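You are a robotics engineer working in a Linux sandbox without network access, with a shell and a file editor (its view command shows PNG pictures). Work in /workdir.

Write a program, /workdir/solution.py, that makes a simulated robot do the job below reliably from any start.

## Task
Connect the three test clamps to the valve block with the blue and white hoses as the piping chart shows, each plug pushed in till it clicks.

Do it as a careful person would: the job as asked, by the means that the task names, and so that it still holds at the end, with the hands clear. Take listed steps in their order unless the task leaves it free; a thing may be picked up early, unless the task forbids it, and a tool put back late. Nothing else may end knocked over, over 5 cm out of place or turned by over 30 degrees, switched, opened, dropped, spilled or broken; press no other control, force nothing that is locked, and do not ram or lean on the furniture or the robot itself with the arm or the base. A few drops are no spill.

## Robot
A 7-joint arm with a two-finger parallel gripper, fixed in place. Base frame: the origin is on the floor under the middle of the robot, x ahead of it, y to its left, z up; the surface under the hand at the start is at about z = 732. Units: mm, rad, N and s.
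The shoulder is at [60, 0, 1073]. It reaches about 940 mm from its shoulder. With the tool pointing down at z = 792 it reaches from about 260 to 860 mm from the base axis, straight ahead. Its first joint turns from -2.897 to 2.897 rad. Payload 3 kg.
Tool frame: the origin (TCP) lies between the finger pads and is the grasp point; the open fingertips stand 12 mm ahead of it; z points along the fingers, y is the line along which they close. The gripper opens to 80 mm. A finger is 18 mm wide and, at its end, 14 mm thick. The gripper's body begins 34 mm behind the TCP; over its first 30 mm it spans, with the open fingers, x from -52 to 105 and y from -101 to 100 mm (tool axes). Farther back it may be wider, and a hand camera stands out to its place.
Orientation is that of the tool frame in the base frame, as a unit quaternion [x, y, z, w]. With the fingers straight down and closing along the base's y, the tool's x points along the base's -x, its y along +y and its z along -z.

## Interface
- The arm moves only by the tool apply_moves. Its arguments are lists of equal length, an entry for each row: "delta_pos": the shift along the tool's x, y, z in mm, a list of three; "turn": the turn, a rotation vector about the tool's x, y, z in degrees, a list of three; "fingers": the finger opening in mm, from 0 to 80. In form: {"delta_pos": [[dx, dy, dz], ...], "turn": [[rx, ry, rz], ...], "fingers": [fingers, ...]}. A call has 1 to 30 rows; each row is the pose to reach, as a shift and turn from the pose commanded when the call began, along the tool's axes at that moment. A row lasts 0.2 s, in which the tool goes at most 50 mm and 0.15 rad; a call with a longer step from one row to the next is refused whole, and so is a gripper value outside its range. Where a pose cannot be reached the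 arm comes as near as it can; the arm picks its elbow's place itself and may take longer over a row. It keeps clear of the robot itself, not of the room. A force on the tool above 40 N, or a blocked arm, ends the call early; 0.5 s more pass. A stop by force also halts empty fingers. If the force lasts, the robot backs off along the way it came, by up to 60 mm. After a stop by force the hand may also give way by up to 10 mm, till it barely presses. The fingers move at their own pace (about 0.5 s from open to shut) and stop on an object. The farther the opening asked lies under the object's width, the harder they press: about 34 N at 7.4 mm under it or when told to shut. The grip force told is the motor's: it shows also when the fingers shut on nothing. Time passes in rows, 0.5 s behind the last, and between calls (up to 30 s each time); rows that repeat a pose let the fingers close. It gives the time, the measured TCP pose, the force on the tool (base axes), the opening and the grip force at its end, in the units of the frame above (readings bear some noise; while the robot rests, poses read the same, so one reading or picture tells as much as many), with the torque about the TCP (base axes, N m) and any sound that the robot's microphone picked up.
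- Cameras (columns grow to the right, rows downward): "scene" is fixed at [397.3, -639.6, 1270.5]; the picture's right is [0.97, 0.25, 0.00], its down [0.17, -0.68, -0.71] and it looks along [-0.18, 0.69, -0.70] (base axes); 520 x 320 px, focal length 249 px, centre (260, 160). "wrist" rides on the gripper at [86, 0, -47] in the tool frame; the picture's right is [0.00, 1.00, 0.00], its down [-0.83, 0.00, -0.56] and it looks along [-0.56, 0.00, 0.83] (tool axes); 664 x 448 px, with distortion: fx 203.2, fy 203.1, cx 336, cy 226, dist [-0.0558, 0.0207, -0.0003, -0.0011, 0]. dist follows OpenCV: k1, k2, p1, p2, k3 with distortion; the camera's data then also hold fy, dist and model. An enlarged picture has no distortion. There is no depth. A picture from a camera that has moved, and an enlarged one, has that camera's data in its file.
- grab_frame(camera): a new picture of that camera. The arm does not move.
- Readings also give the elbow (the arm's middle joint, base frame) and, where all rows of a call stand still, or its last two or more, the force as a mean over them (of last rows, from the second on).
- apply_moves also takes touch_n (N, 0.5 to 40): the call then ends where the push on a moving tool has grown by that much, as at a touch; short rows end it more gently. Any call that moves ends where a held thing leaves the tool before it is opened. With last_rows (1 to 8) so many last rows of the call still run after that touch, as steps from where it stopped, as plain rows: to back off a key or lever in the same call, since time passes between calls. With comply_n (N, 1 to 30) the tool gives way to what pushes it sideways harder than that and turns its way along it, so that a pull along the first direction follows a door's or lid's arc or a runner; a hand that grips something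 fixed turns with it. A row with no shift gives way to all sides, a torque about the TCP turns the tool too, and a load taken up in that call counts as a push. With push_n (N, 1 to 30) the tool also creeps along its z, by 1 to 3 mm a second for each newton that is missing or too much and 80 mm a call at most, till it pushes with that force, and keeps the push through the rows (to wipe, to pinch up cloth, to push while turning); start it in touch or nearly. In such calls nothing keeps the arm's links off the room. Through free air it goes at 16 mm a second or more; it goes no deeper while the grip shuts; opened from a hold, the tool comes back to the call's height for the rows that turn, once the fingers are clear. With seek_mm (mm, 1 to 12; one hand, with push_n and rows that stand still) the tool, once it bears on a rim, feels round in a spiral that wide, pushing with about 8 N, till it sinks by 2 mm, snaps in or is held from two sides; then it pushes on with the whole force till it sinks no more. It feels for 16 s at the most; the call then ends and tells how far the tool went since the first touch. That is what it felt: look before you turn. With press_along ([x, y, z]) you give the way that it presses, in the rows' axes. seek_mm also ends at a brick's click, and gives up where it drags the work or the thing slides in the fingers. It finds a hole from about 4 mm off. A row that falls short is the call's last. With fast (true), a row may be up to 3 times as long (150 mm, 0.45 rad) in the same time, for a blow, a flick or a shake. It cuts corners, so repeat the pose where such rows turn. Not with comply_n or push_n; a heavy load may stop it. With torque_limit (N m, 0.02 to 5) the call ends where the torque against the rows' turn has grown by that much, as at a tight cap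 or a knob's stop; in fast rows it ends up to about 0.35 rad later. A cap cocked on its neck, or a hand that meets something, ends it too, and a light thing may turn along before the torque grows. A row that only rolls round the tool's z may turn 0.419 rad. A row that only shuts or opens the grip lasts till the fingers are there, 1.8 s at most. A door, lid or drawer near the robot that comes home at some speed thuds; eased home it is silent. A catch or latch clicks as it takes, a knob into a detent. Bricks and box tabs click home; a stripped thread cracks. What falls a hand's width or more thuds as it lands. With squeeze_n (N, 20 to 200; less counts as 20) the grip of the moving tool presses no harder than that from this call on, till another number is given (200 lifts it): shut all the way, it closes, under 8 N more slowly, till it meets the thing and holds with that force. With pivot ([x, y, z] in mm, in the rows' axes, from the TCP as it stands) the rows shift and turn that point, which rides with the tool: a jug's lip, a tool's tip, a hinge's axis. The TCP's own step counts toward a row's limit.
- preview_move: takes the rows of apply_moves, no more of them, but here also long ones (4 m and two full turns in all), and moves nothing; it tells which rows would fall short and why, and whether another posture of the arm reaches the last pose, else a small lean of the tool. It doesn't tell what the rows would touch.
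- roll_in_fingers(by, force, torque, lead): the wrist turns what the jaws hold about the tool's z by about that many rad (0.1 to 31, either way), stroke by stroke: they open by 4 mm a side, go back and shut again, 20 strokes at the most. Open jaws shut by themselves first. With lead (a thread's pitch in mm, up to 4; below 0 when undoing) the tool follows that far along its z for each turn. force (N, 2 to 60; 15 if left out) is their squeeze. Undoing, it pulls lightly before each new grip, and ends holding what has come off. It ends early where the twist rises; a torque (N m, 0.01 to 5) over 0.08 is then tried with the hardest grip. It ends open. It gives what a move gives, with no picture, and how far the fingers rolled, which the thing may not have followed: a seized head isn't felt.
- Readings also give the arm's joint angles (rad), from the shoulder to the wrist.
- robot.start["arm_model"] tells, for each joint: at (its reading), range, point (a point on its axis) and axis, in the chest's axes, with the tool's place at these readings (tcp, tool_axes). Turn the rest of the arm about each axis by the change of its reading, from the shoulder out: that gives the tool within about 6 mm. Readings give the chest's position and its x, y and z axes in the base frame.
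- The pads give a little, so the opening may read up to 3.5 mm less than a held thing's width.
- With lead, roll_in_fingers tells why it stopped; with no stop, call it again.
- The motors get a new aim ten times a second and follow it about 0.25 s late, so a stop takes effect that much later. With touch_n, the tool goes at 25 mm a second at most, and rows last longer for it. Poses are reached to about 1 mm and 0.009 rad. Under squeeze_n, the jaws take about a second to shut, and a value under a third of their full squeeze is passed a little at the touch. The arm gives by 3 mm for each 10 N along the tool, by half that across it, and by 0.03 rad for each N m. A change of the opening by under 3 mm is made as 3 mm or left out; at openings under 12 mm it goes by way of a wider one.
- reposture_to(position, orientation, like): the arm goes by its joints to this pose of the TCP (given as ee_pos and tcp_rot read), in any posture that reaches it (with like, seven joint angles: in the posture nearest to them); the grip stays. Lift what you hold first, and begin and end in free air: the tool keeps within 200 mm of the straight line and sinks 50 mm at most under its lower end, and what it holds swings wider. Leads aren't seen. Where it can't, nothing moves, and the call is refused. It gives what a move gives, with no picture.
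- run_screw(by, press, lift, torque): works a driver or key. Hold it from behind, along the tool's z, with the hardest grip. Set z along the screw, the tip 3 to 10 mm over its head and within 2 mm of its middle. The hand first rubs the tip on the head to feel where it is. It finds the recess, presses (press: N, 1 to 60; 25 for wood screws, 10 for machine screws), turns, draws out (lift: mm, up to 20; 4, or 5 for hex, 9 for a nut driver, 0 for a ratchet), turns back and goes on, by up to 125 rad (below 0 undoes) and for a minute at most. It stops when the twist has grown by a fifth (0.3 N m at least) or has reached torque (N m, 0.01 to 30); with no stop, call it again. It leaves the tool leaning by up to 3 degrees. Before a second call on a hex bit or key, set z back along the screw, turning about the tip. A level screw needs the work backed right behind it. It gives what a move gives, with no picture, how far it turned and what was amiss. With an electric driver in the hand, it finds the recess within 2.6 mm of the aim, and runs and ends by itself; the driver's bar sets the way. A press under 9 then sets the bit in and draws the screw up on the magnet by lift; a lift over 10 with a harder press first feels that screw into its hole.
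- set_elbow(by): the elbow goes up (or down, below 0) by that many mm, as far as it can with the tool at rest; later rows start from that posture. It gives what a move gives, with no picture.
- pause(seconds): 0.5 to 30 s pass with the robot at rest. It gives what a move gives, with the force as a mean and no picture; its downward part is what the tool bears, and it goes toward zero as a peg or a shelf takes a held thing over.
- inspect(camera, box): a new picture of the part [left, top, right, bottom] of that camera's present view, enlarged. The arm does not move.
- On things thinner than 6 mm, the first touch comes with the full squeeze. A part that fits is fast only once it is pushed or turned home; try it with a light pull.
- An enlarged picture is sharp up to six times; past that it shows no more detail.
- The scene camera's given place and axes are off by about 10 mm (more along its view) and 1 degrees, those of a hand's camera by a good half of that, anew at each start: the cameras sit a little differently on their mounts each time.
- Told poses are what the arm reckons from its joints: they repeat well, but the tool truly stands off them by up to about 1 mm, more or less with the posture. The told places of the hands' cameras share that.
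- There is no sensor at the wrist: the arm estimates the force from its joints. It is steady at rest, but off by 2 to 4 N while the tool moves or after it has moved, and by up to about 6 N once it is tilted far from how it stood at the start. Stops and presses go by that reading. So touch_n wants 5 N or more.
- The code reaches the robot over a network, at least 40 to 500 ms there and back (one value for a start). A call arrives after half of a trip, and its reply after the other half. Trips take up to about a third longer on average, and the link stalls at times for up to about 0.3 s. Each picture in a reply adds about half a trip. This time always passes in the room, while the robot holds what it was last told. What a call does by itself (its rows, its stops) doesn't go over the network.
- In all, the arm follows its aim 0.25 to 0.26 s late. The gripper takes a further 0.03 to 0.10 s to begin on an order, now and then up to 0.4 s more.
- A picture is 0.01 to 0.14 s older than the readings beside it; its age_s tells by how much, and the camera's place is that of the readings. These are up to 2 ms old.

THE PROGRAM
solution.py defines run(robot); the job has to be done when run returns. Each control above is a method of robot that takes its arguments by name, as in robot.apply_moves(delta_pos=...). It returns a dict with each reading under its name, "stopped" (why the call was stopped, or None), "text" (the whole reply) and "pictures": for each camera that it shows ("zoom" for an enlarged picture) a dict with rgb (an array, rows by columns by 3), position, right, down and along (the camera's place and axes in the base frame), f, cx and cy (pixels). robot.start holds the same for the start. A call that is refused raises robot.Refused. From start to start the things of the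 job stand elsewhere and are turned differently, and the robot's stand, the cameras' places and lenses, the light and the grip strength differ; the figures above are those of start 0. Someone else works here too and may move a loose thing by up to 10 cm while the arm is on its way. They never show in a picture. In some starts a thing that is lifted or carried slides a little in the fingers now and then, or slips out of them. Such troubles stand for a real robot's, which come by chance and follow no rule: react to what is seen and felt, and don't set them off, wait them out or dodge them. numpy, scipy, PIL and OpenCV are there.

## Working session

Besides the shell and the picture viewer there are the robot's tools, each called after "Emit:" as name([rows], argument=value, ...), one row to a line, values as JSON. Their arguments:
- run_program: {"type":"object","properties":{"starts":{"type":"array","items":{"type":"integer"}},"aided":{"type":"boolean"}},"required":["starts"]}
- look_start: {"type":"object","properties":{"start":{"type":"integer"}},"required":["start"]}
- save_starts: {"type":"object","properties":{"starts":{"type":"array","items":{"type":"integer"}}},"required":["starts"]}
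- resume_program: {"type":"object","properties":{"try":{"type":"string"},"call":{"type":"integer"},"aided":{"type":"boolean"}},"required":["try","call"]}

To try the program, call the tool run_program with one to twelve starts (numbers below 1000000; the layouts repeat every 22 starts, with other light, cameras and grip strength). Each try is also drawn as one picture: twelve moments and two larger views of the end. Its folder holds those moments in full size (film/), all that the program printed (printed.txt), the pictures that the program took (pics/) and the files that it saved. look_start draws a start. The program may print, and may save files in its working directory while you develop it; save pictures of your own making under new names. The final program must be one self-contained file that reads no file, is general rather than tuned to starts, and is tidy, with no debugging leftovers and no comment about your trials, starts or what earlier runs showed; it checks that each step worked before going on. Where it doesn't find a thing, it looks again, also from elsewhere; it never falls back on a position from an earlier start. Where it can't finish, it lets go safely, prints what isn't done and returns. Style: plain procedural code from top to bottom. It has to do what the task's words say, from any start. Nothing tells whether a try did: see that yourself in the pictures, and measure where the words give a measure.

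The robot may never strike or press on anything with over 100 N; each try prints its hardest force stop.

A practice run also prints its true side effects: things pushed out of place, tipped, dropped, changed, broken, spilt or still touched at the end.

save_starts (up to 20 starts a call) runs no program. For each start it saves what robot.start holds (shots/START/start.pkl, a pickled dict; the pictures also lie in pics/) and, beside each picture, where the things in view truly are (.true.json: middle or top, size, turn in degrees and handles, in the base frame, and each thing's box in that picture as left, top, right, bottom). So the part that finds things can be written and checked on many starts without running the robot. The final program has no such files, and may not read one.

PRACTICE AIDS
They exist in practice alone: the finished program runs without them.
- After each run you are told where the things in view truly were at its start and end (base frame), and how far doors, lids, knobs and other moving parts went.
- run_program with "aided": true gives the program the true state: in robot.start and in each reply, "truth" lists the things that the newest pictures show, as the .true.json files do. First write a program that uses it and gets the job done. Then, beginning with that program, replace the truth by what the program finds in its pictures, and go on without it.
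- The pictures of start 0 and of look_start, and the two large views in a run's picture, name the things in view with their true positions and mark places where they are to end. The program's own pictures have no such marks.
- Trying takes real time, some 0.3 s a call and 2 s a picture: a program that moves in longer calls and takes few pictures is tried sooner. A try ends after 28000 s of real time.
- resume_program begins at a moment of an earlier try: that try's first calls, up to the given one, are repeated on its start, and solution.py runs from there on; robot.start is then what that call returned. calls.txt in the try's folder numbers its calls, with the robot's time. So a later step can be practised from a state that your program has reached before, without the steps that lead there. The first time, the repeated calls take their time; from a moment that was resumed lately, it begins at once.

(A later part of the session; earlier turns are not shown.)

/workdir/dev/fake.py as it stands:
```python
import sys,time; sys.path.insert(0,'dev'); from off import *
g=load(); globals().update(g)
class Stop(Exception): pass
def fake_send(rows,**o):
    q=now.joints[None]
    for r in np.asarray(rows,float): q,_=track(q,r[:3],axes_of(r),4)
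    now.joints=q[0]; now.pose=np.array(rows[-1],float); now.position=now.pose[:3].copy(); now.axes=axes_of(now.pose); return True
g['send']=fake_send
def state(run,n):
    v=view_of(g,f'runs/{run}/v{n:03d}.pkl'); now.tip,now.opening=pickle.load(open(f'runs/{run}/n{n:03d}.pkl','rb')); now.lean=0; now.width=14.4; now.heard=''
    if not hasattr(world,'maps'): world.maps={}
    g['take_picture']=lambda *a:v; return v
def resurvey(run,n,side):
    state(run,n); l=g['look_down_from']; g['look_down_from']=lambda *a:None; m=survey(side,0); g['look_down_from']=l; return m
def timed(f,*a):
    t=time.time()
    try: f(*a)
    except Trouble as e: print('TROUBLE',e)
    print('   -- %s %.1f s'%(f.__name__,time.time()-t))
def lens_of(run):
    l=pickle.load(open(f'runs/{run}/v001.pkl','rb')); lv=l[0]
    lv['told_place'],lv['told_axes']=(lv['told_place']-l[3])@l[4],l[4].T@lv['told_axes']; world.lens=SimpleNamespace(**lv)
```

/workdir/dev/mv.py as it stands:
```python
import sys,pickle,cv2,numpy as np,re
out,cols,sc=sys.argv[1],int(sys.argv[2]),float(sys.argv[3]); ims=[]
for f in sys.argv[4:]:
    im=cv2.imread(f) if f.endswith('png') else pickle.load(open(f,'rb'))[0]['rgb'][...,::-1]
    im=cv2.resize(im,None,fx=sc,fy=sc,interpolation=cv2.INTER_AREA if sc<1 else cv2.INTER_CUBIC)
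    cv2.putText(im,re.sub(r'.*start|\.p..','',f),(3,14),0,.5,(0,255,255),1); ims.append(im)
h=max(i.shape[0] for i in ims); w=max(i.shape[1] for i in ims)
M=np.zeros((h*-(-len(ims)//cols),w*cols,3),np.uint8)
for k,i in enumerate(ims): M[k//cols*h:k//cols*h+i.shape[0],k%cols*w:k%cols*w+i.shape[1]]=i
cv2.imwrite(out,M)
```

View /tmp/low1.png

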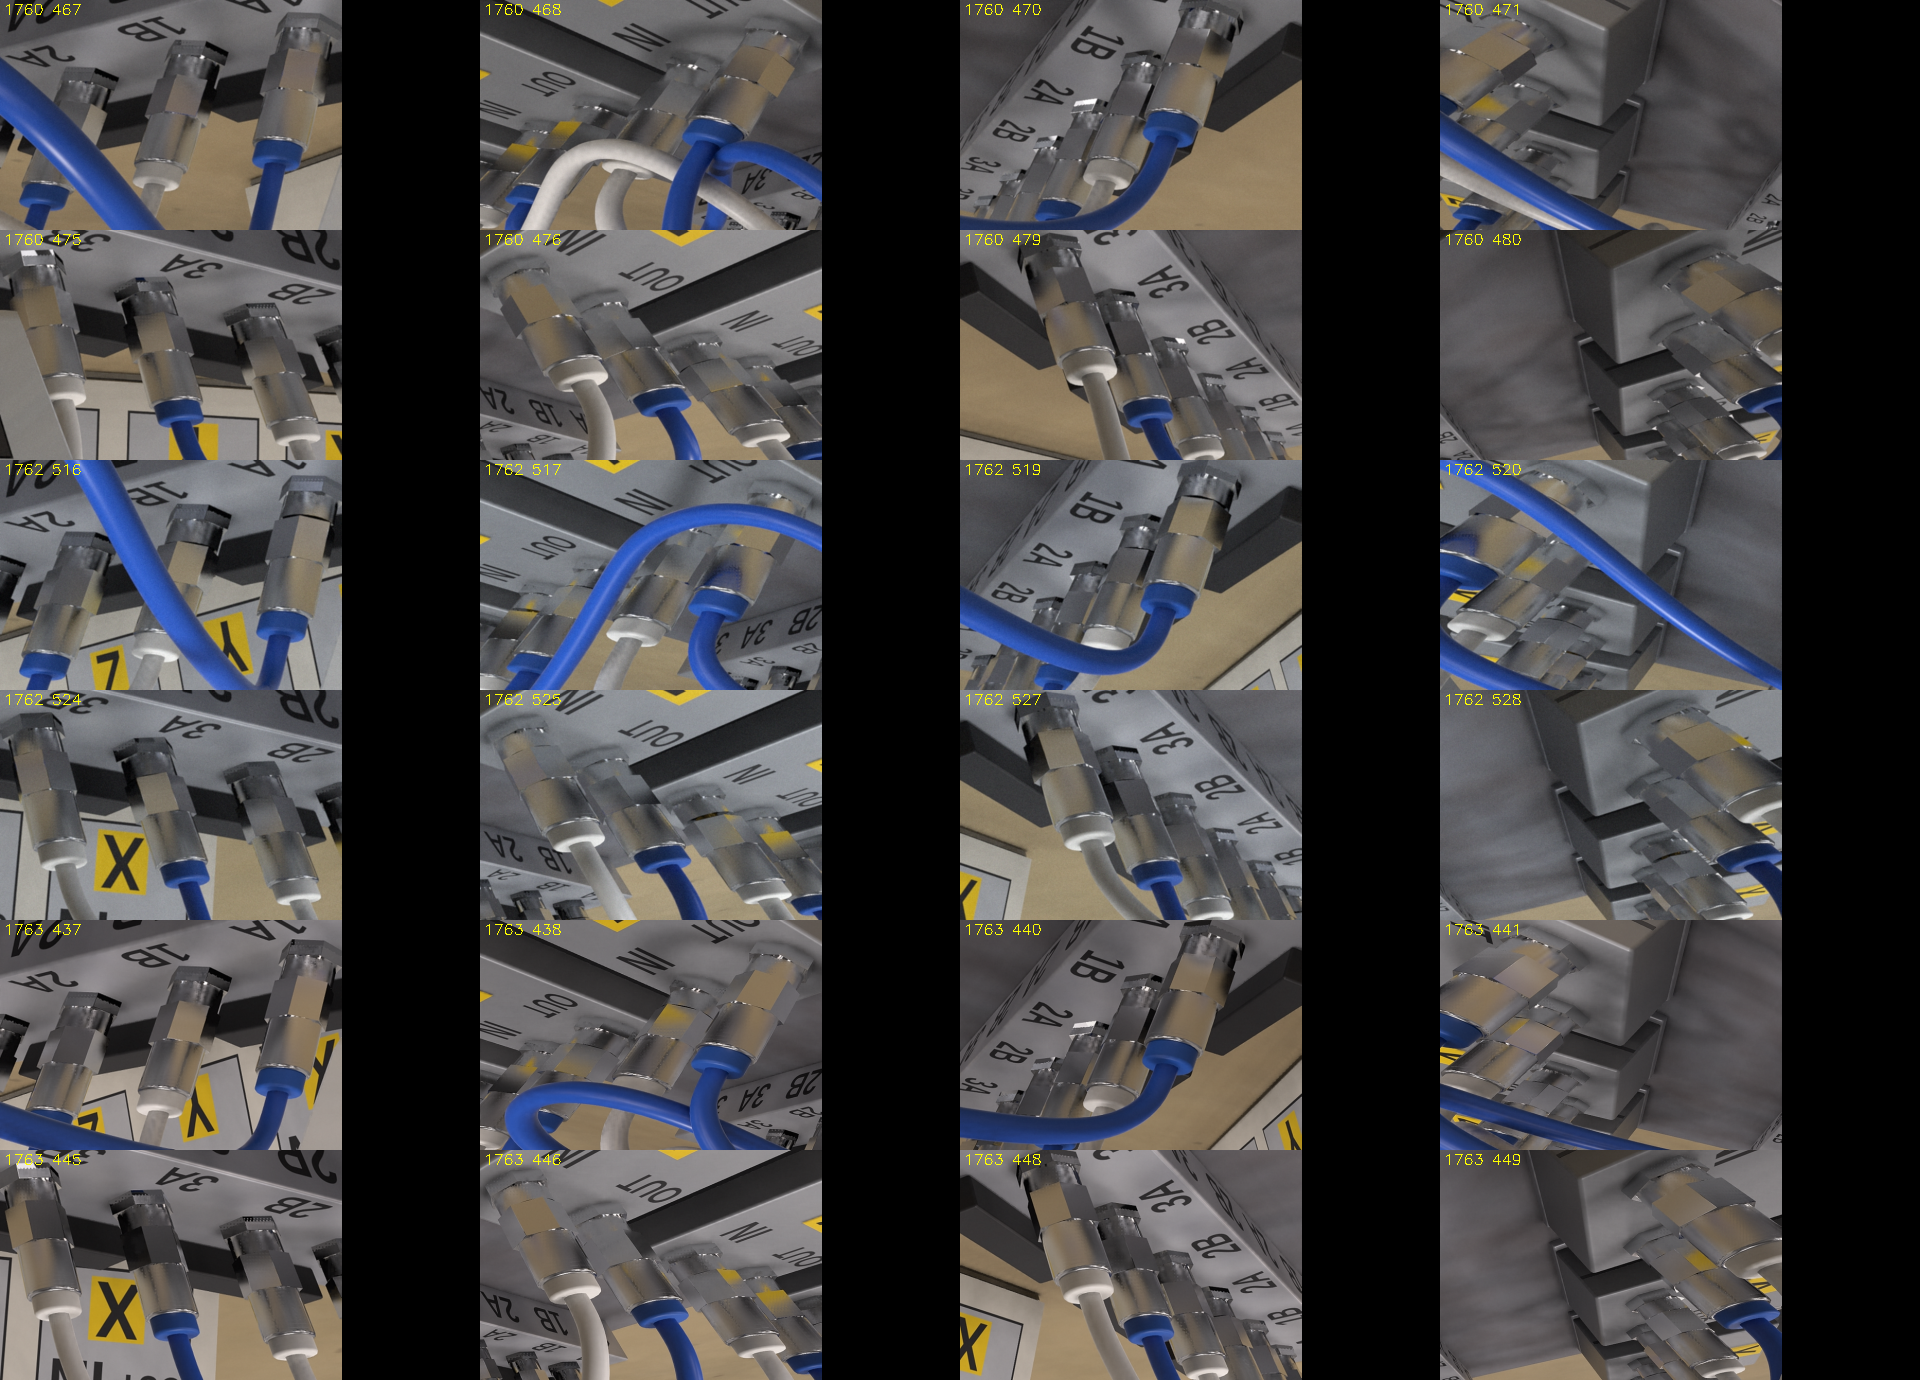

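View /tmp/low2.png

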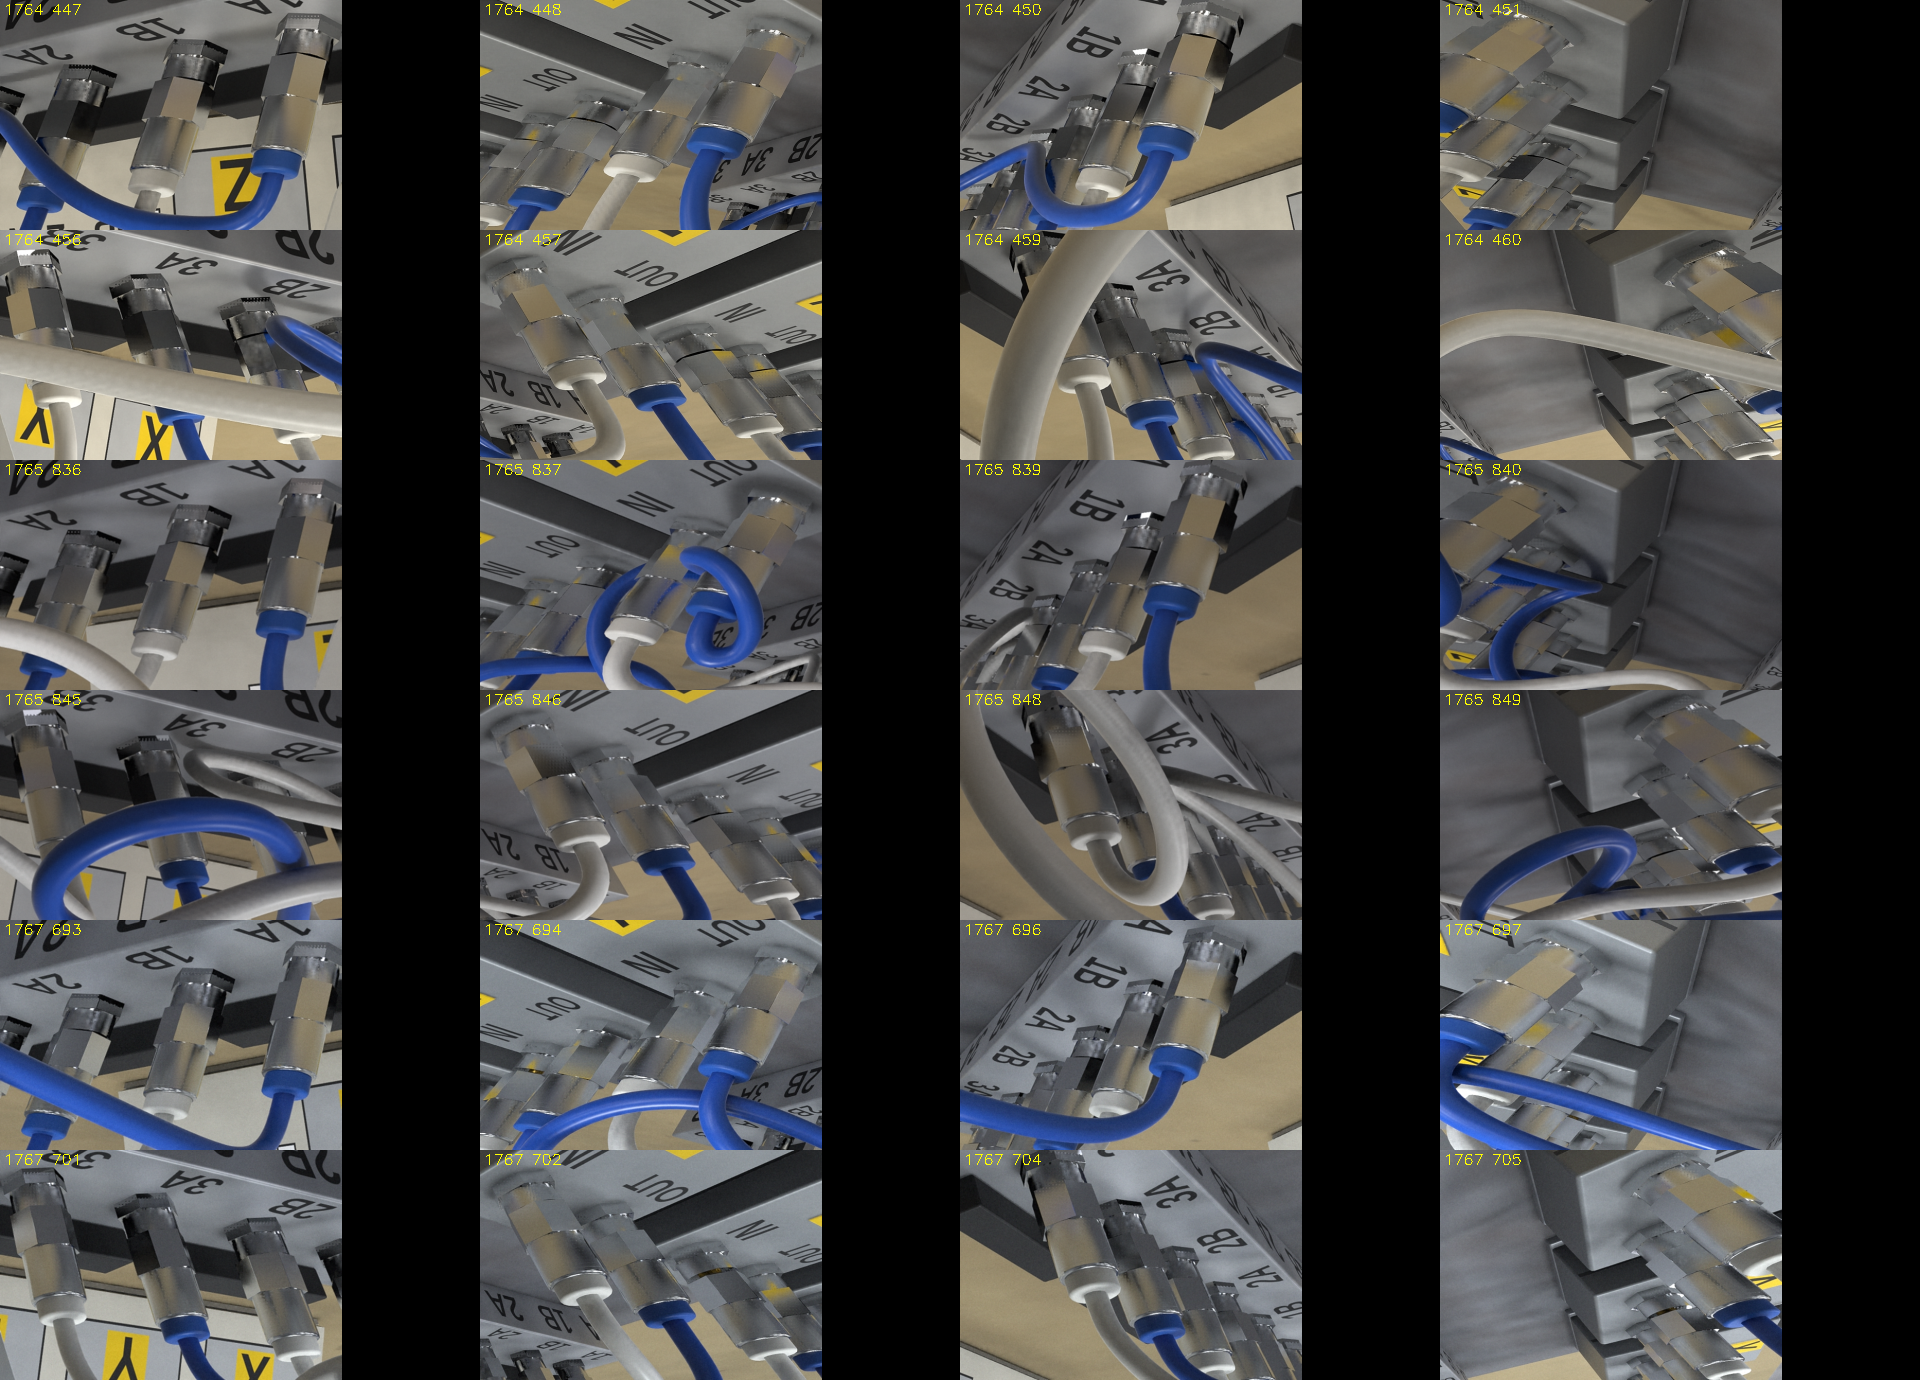

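View /tmp/low3.png

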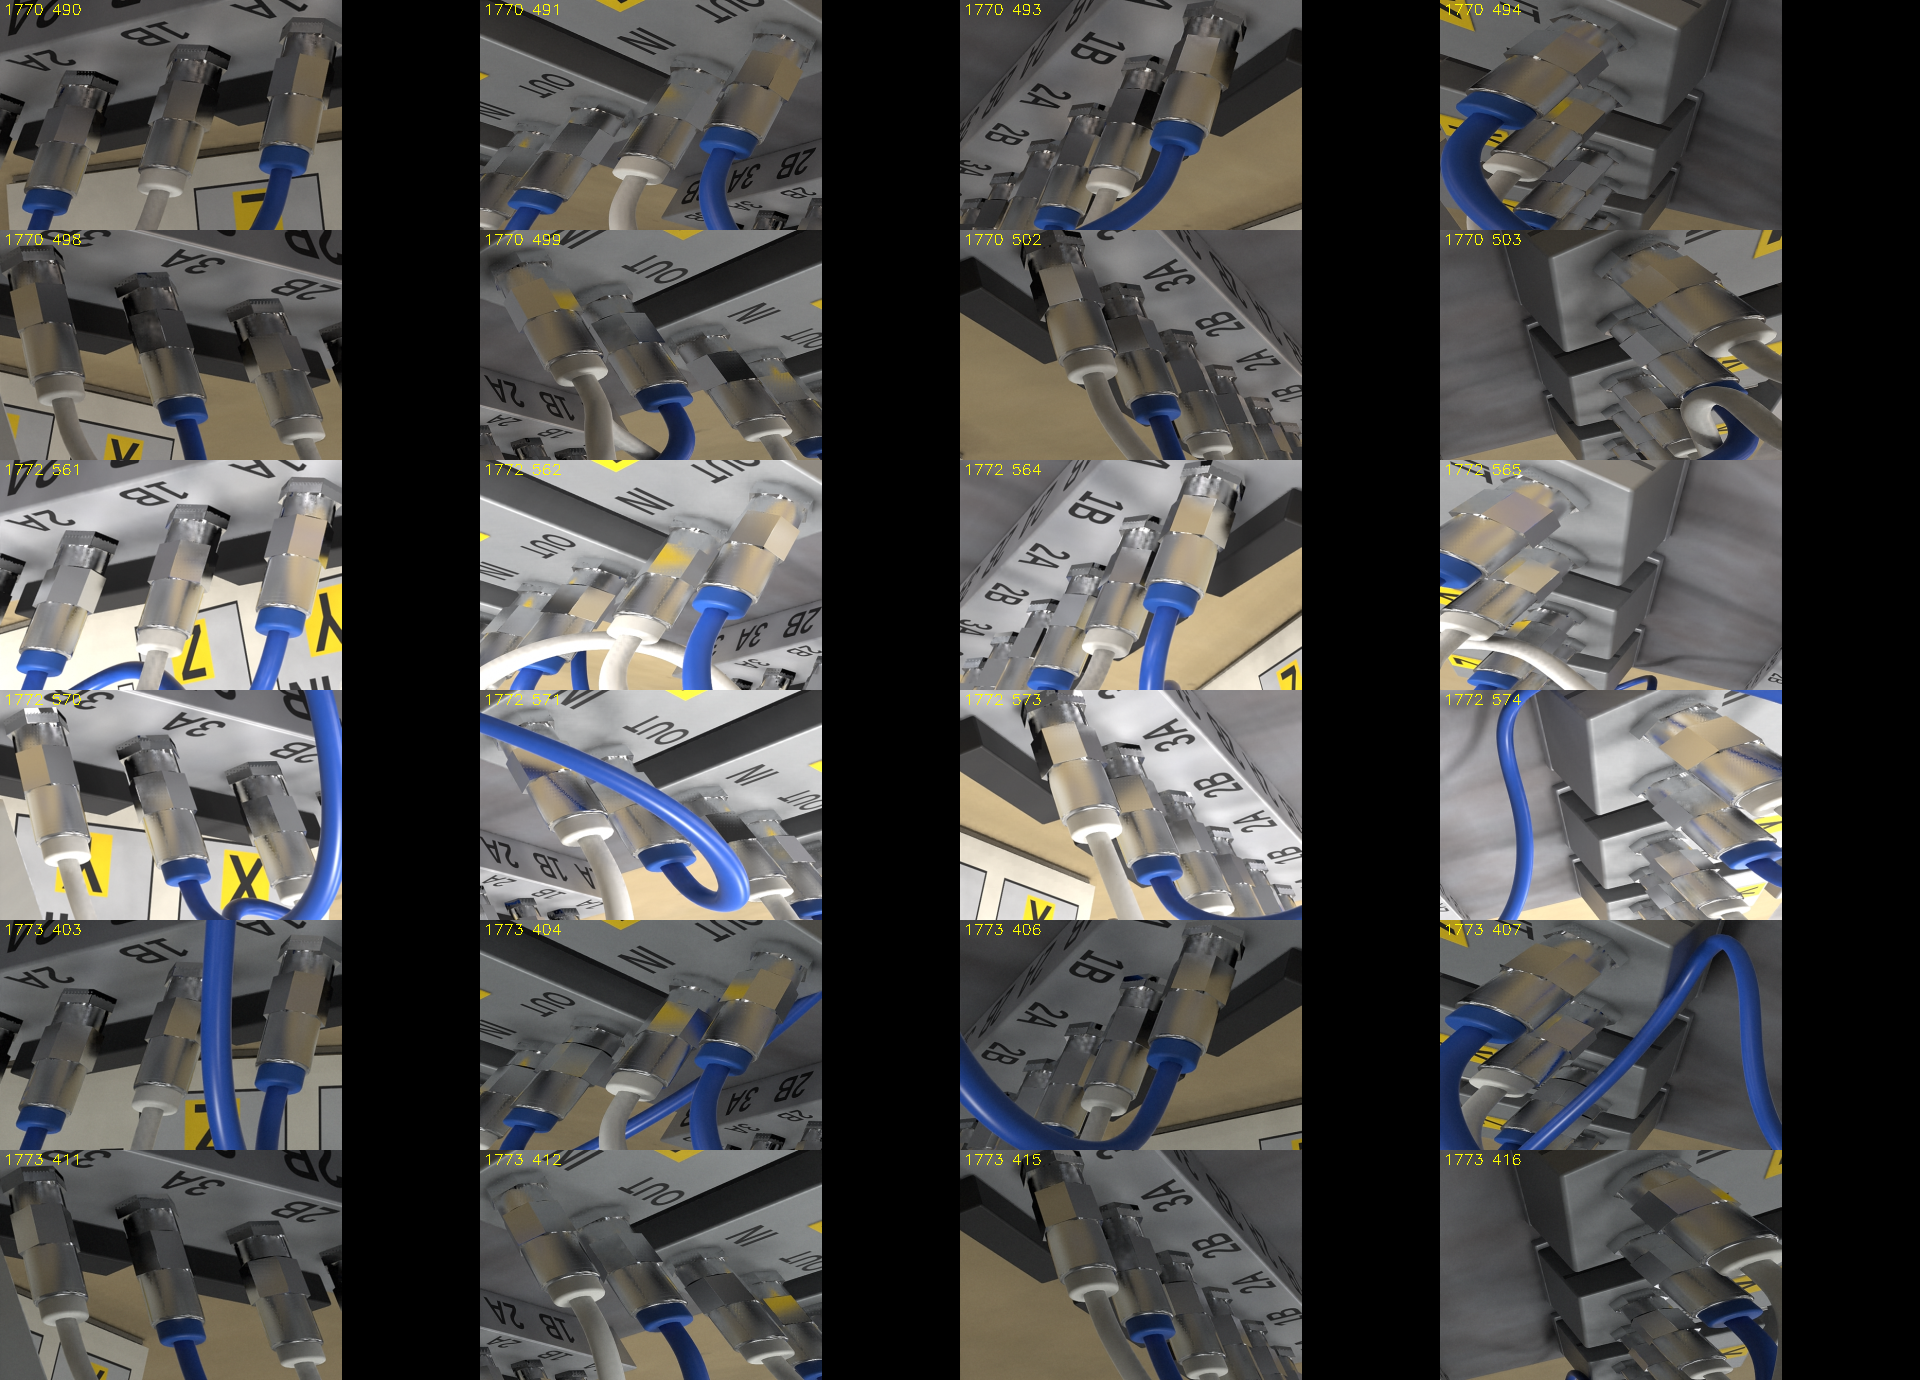

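View /tmp/low4.png

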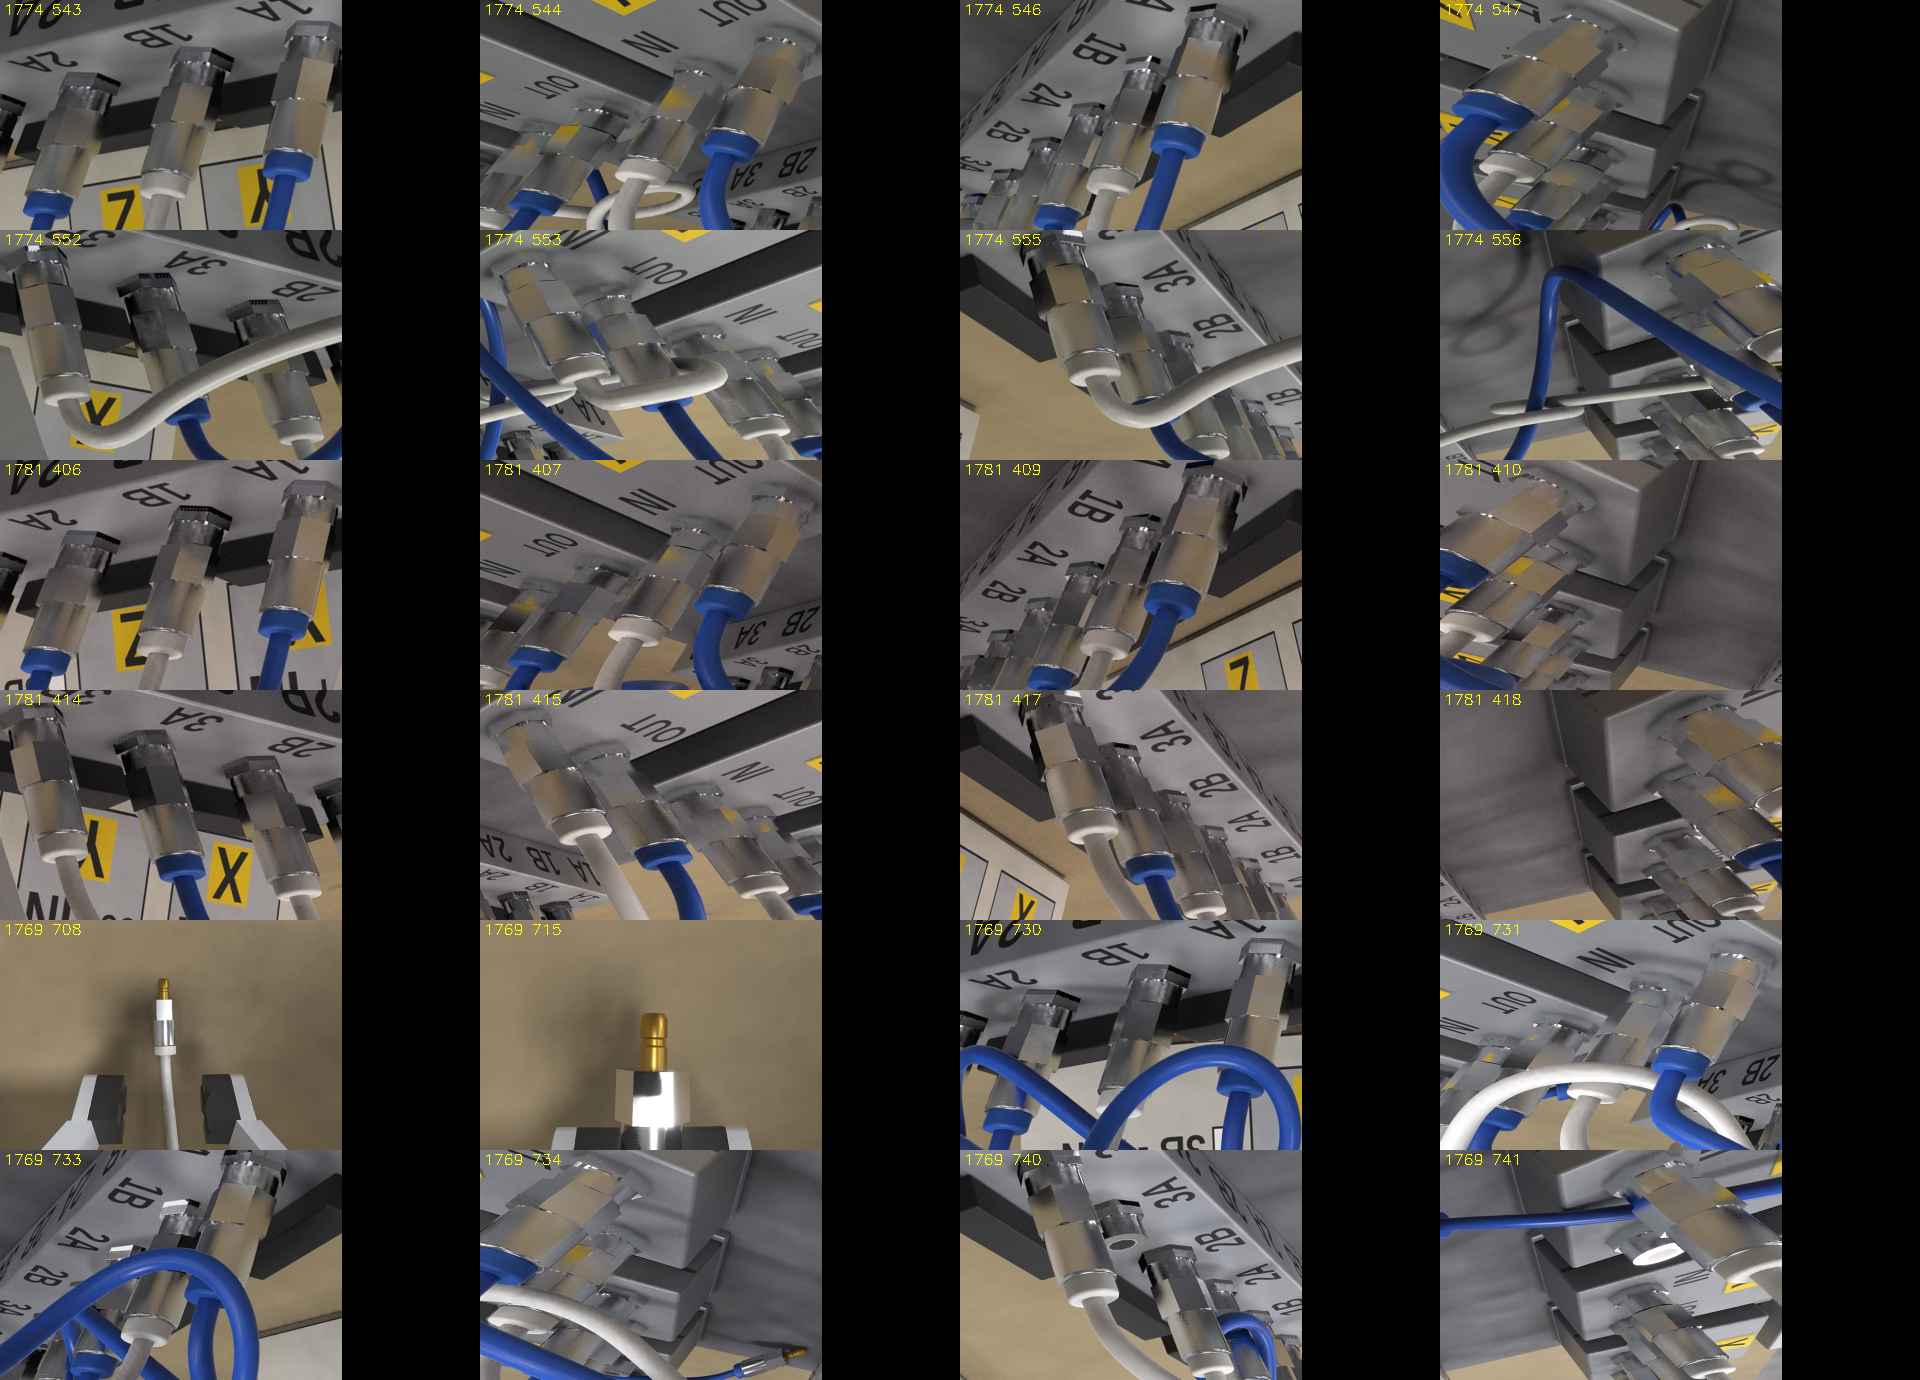

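```bash
cd /workdir; python3 dev/mv.py /tmp/z1.png 3 1.0 runs/064_start1767/pics/702_zoom.png runs/064_start1767/pics/705_zoom.png runs/064_start1767/pics/694_zoom.png runs/064_start1765/pics/845_zoom.png runs/064_start1765/pics/848_zoom.png runs/064_start1765/pics/836_zoom.png runs/064_start1764/pics/457_zoom.png runs/064_start1764/pics/460_zoom.png runs/064_start1765/pics/839_zoom.png; ls runs/064_start1767 runs/064_start1767/film
```

```text
runs/064_start1767:
calls.txt
film
film.png
pics
printed.txt
solution.py

runs/064_start1767/film:
00_0s.png
01_52s.png
02_97s.png
03_179s.png
04_281s.png
05_404s.png
06_558s.png
07_782s.png
08_1076s.png
09_1264s.png
10_1494s.png
11_1662s.png
```

View /tmp/z1.png

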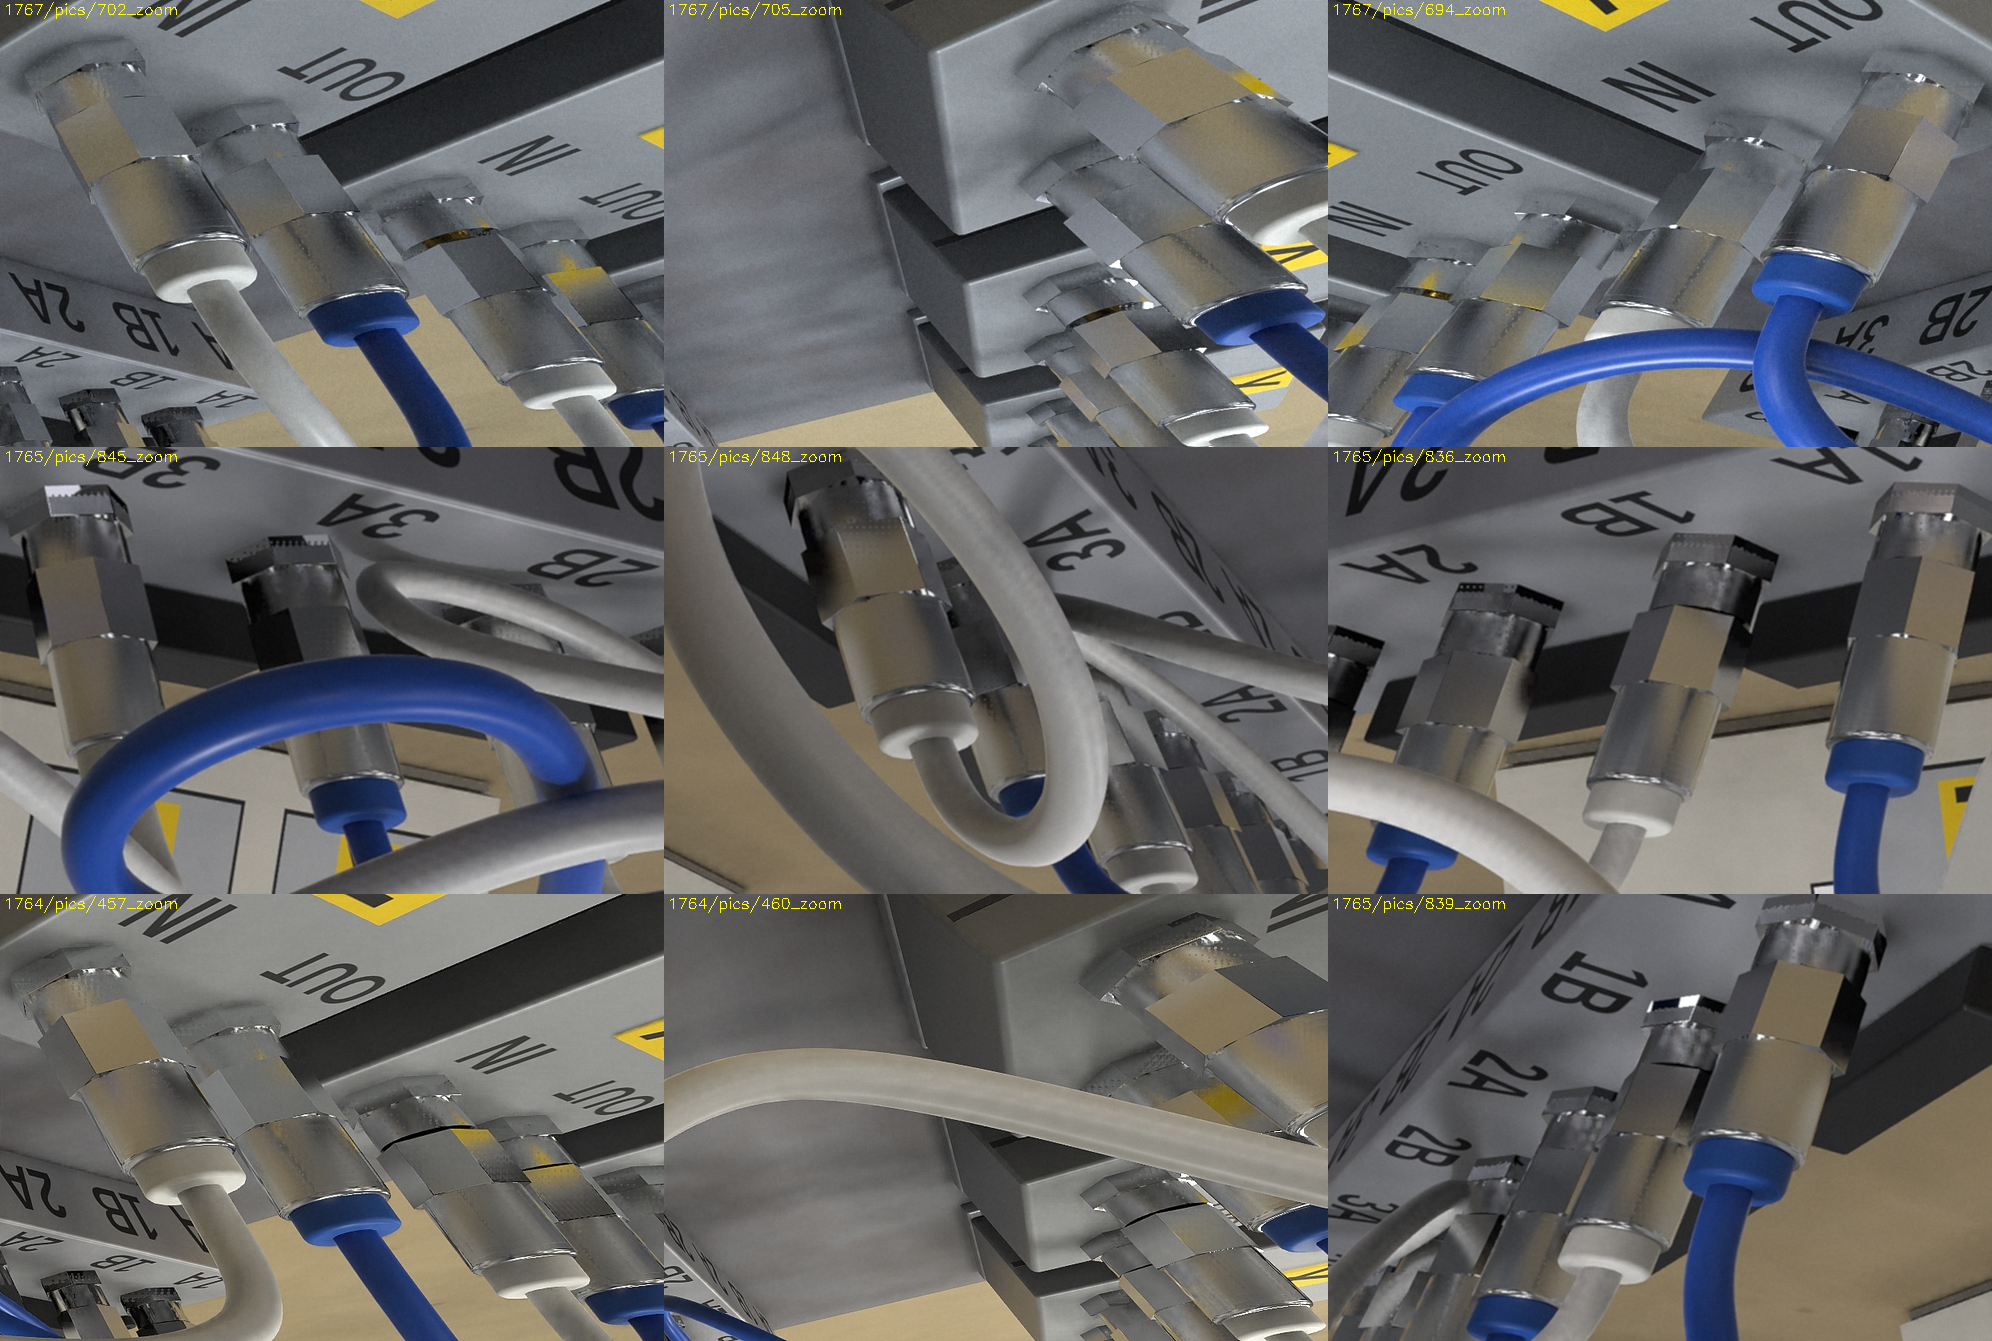

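```bash
cd /workdir; grep -n "def nose_shown" -A32 src/*.py | cut -d- -f3- | head -60; grep -n -i "snap\|click" runs/064_start1767/calls.txt | head -30; sed -n 1,5p runs/064_start1767/calls.txt; cat dev/rebuild.py
```

```text
src/c_plate.py:102:def nose_shown(view, port):
    """How many mm of brass nose a picture from the side shows over a port; none where the plug is home."""
    top = placed(world.plate, PORTS[port])
    around = NOSE_RADIUS * heading(azimuth(view.told_place - top) + np.linspace(-40, 40, 10))
    halves = sample(view, top + np.arange(-1, 12, 0.2)[:, None, None] * UP + around).reshape(-1, 2, 5, 3).mean(2)
    red, green, blue = np.moveaxis(np.log(ndimage.uniform_filter1d(halves, 3, axis=0) + 8), -1, 0)
    # Chrome mirrors the table and the yellow labels, but brass is redder than both.
    brass = (red - blue > world.table_warmth + 0.25) & (red - green > world.table_redness + 0.075)
    return 0.2 * np.count_nonzero(brass.all(1))
1 3.8 s apply_moves
2 4.0 s grab_frame
3 7.1 s apply_moves
4 7.3 s inspect
5 11.2 s apply_moves
"""rebuild(run,start): world state of a final-build run from its first pictures"""
import sys,json,glob,os,pickle; sys.path.insert(0,'dev')
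from fake import *
from PIL import Image
def pic(run,n):
    f=glob.glob(f'runs/{run}/pics/{n:03d}_*.json')[0]; d=json.load(open(f)); d['rgb']=np.array(Image.open(f[:-4]+'png').convert('RGB'))
    return camera_of(d)
def numbers(run): return sorted(int(os.path.basename(f).split('_')[0]) for f in glob.glob(f'runs/{run}/pics/*.json'))[2:]
def rebuild(run,start):
    g['VERBOSE']=False
    begin(SimpleNamespace(start=pickle.load(open(f'shots/{start}/start.pkl','rb'))))
    it=iter(numbers(run)); g['take_picture']=lambda *a:pic(run,next(it))
    find_plate(); world.lines=read_chart(); g['VERBOSE']=True
def look(run,n,side):
    v=pic(run,n); g['take_picture']=lambda *a:v; g['look_down_from']=lambda *a:None
    return survey(side,0)
```

```bash
cd /workdir; grep -h "at rock" runs/05[0-9]*/printed.txt runs/04*/printed.txt runs/06[1-3]*/printed.txt 2>/dev/null | head -40; grep -h "at rock" runs/*/printed.txt | wc -l; grep -h "noses" runs/*/printed.txt | grep -v "^$" | awk '{print}' | grep -E ": ([1-9]|0\.[1-9])" | head -30; cat src/a_base.py
```

```text
0
"""Connects three test clamps to a valve block with six hoses, as the piping chart shows.

Lengths are in mm. A pose is [x, y, z, yaw, pitch, roll] with angles in degrees: with pitch and roll zero the
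fingers point down and the hand camera stands out towards the yaw; a positive pitch swings the fingers that way too.
"""
from itertools import combinations
from types import SimpleNamespace

import cv2
import numpy as np
from scipy import ndimage
from scipy.optimize import least_squares, linear_sum_assignment
from scipy.spatial import KDTree
from scipy.spatial.transform import Rotation

UP = np.array([0.0, 0.0, 1.0])
TABLE_GUESS = 725.0

# The test plate in its own frame: x from the clamps to the valve block, y to the left, z above the table.
VALVE_PORTS = {name: np.array([67.0, y, 53.0]) for name, y in
               zip(("1A", "1B", "2A", "2B", "3A", "3B"), (124, 76, 24, -24, -76, -124))}
CLAMP_PORTS = {name: np.array([-67.0, y, 64.0]) for name, y in
               zip(("X OUT", "X IN", "Y OUT", "Y IN", "Z OUT", "Z IN"), (142, 94, 24, -24, -94, -142))}
PORTS = {**VALVE_PORTS, **CLAMP_PORTS}
CLAMP_LABEL, CLAMP_PITCH, HOLE_RADIUS = (-110.0, 0.0, 51.0), 118.0, 3.7

# The chart is an A3 sheet that leans back. Places on it are (up the sheet, to the left of its middle).
CHART_SIZE, CHART_SLOPE = (300.0, 420.0), np.radians(60)
CHART_LABEL, CHART_PITCH = (32.3, 59.4), 97.2
CHART_VALVE_Y, CHART_CLAMP_Y = (162, 122.5, 79.6, 40, -3.2, -42.7), (176.3, 137, 79.4, 40, -18, -57.3)
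CHART_LINE = (209.6, 185.0, 113.0, 89.0)    # a line's dot at the valve, its two bends and its dot at the clamp

# A plug, measured back from its tip: the brass nose, the hexagon, the round barrel and the collar end here.
NOSE, HEXAGON, BARREL, COLLAR = 13.0, 25.0, 40.0, 45.0
PLUG_RADIUS, NOSE_RADIUS, HOSE_LENGTH, NOSE_SHOWN = 8.0, 3.08, 365.0, 14.2

# A lying plug is taken by its barrel with the hand pitched by TILT, so that a quarter turn sets it upright.
GRIP_BACK, GRIP_ABOVE, TILT = 38.5, 8.3, 47.0
OPEN, WIDE = 29.0, 39.0
# In the tool's axes: the way a held plug points, its side, and the way from it to the hand camera.
PLUG_AXES = Rotation.from_euler("y", -TILT, degrees=True).as_matrix().T * [[1], [1], [-1]]

now = SimpleNamespace()      # the robot, its newest readings and what it was last told
world = SimpleNamespace()    # what has been found out about the scene


class Trouble(Exception):
    """A step did not work out."""


# ---------------------------------------------------------------- geometry

def unit(v):
    v = np.asarray(v, float)
    return v / np.maximum(np.linalg.norm(v, axis=-1, keepdims=True), 1e-9)


def heading(degrees):
    a = np.radians(degrees)
    return np.stack([np.cos(a), np.sin(a), np.zeros_like(a)], -1)


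def azimuth(v):
    return np.degrees(np.arctan2(v[..., 1], v[..., 0]))


def wrap(degrees):
    return (degrees + 180.0) % 360.0 - 180.0


def axes_of(poses):
    angles = np.asarray(poses, float)[..., [3, 5, 4]] + [0, 180, 0]
    turns = Rotation.from_euler("ZXY", angles.reshape(-1, 3), degrees=True)
    return turns.as_matrix().reshape(angles.shape + (3,))


def pose_of(position, axes):
    yaw, roll, pitch = Rotation.from_matrix(axes @ np.diag([1.0, -1.0, -1.0])).as_euler("ZXY", degrees=True)
    return np.r_[position, yaw, -pitch, roll]


def placed(frame, points):
    """Points of a frame (x, y, z, yaw) that stands on the table, in the base frame."""
    return np.asarray(points, float) @ Rotation.from_euler("z", frame[3], degrees=True).as_matrix().T + frame[:3]


def seen_from(frame, points):
    return (np.asarray(points, float) - frame[:3]) @ Rotation.from_euler("z", frame[3], degrees=True).as_matrix()


# ---------------------------------------------------------------- talking to the robot

def hear(reply):
    sounds = str(reply.get("heard") or "")
    if sounds: log("heard", sounds)  #DBG
    now.heard += sounds
    now.popped |= "pop" in sounds


def note(reply):
    now.reply = reply
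    now.position = np.array(reply["ee_pos"], float)
    now.axes = Rotation.from_quat(reply["tcp_rot"]).as_matrix()
    now.joints = np.array(reply["joint angles"], float)
    now.force = np.array(reply.get("mean force", reply["force"]), float)
    now.width = reply["gripper_width"]
    hear(reply)
    if reply["stopped"]:
        count_from_here()
    return reply


def count_from_here():
    """Takes the pose that the arm has reached for the one that it was told."""
    now.pose = pose_of(now.position, now.axes)


def steps_along(way, step=40.0, turn=8.0):
    """Rows from the first pose of a way through the others, each yaw reached the short way round."""
    rows = []
    for a, b in zip(way, way[1:]):
        change = np.asarray(b, float) - a
        change[3] = wrap(change[3])
        count = int(np.ceil(max(np.linalg.norm(change[:3]) / step, np.linalg.norm(change[3:]) / turn, 1)))
        rows += [a + change * k / count for k in range(1, count + 1)]
    return np.array(rows)


def send(rows, **options):
    """Runs rows of poses; tells whether they ran to their end."""
    rows = np.asarray(rows, float)
    for first in range(0, len(rows), 30):
        part = rows[first:first + 30]
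        origin, axes = now.pose[:3], axes_of(now.pose)
        now.pose = part[-1].copy()
        reply = note(now.robot.apply_moves(
            delta_pos=((part[:, :3] - origin) @ axes).tolist(),
            turn=Rotation.from_matrix(axes.T @ axes_of(part)).as_rotvec(degrees=True).tolist(),
            fingers=[now.opening] * len(part), **options))
        log("send", len(part), "t", reply["clock"], "to", part[-1], "err", now.position - part[-1, :3], "F", now.force, "w", now.width, "q", now.joints, reply["stopped"] or "", reply.get("heard", ""))  #DBG
        miss = np.linalg.norm(now.position - now.pose[:3]) - 0.3 * np.linalg.norm(now.force)    # the arm gives
        if reply["stopped"] or miss > 25:
            count_from_here()
            return False
    twist = np.degrees(Rotation.from_matrix(now.axes.T @ axes_of(now.pose)).magnitude())
    if now.pose[2] > TABLE_GUESS + 140 and (miss > 2 or twist > 0.7 + 2 * np.linalg.norm(reply["ft_torque"])):
        log("resync %.1f %.1f" % (miss, twist))  #DBG
        count_from_here()
    return True


def go(*way, step=40.0, turn=8.0, rest=0, **options):
    rows = steps_along([now.pose, *way], step, turn)
    return send(np.r_[rows, np.repeat(rows[-1:], rest, 0)], **options)


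def settle():
    """Takes out what the arm is off from the pose that it was told."""
    pose = now.pose
    count_from_here()
    return go(pose, step=10.0, rest=1, touch_n=12)


def shifted(pose, by):
    return np.r_[pose[:3] + by, pose[3:]]


def set_fingers(opening):
    now.opening = opening
    return send([now.pose] * 3)


def open_fingers():
    return set_fingers(now.opening or max(OPEN, now.width + 10))
```

```bash
cd /workdir; grep -n "def log" -A10 src/*.py dev/*.py | head -30; ls runs/05[5-8]_* -d | head -40; ls runs/055_start1*| head -20; grep -l "at rock" runs/*/*.txt | wc -l; grep -h "at rock" runs/*/*.txt | head -20
```

```text
dev/dbg.py:5:def log(*a):
dev/dbg.py-6-    if _log: builtins.print(*a, file=_log, flush=True)
dev/dbg.py-7-    elif globals().get('VERBOSE'): builtins.print(*a)
dev/dbg.py-8-def keep(view):
dev/dbg.py-9-    _n[0] += 1
dev/dbg.py-10-    if _log:
dev/dbg.py-11-        pickle.dump((vars(view), {k: v for k, v in vars(world).items() if k not in ('lens','maps')}, now.pose, now.position, now.axes, now.joints), open('v%03d.pkl' % _n[0], 'wb'))
dev/dbg.py-12-        pickle.dump((now.tip, now.opening), open('n%03d.pkl' % _n[0], 'wb'))
dev/dbg.py-13-        log('picture', _n[0])
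dev/dbg.py-14-    return view
runs/055_start1101
runs/055_start1103
runs/055_start1105
runs/055_start1106
runs/055_start1108
runs/055_start1110
runs/055_start1111
runs/055_start1113
runs/055_start1116
runs/055_start1118
runs/055_start1120
runs/055_start1133
runs/056_start1105
runs/057_start1105
runs/058_start1320
runs/058_start1322
runs/058_start1323
runs/058_start1324
runs/058_start1325
runs/058_start1326
runs/058_start1327
runs/058_start1329
runs/058_start1332
runs/058_start1333
runs/058_start1334
runs/058_start1341
runs/055_start1101:
calls.txt
film
film.png
log.txt
n001.pkl
n002.pkl
n003.pkl
n004.pkl
n005.pkl
n006.pkl
n007.pkl
n008.pkl
n009.pkl
n010.pkl
n011.pkl
n012.pkl
n013.pkl
n014.pkl
n015.pkl
92
depth 14.8 [-1. -1. 11.] at rock 0 snap
depth 16.0 [ 2.  1. 13.] at rock 0 snap
depth 15.0 [-1. -2. 12.] at rock 0 snap
depth 15.0 [ 1. -0. 15.] at rock 0 snap
depth 14.9 [1. 0. 9.] at rock 0 snap
depth 14.2 [-1.  1. 12.] at rock 0 snap
depth 14.8 [ 1.  1. 15.] at rock 0 snap
depth 14.4 [ 1. -2. 14.] at rock 0 snap
depth 14.4 [ 0. -0. 12.] at rock 0 snap
depth 14.8 [-1.  3. 14.] at rock 0 snap
depth 14.8 [ 1.  2. 15.] at rock 0 snap
depth 15.7 [-0. -1. 15.] at rock 0 snap
depth 13.7 [ 2. -3. 10.] at rock -4 snap
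depth 14.2 [-0.  0. 20.] at rock 0 snap
depth 15.6 [-3.  1. 16.] at rock 0 snap
depth 15.2 [-1.  1. 12.] at rock 0 snap
depth 16.0 [-1. -1. 11.] at rock 0 snap
depth 14.8 [-2.  1. 12.] at rock 0 snap
depth 15.9 [-1.  0.  3.] at rock -4 snap
depth 16.6 [-1. -1.  9.] at rock 0 snap
```

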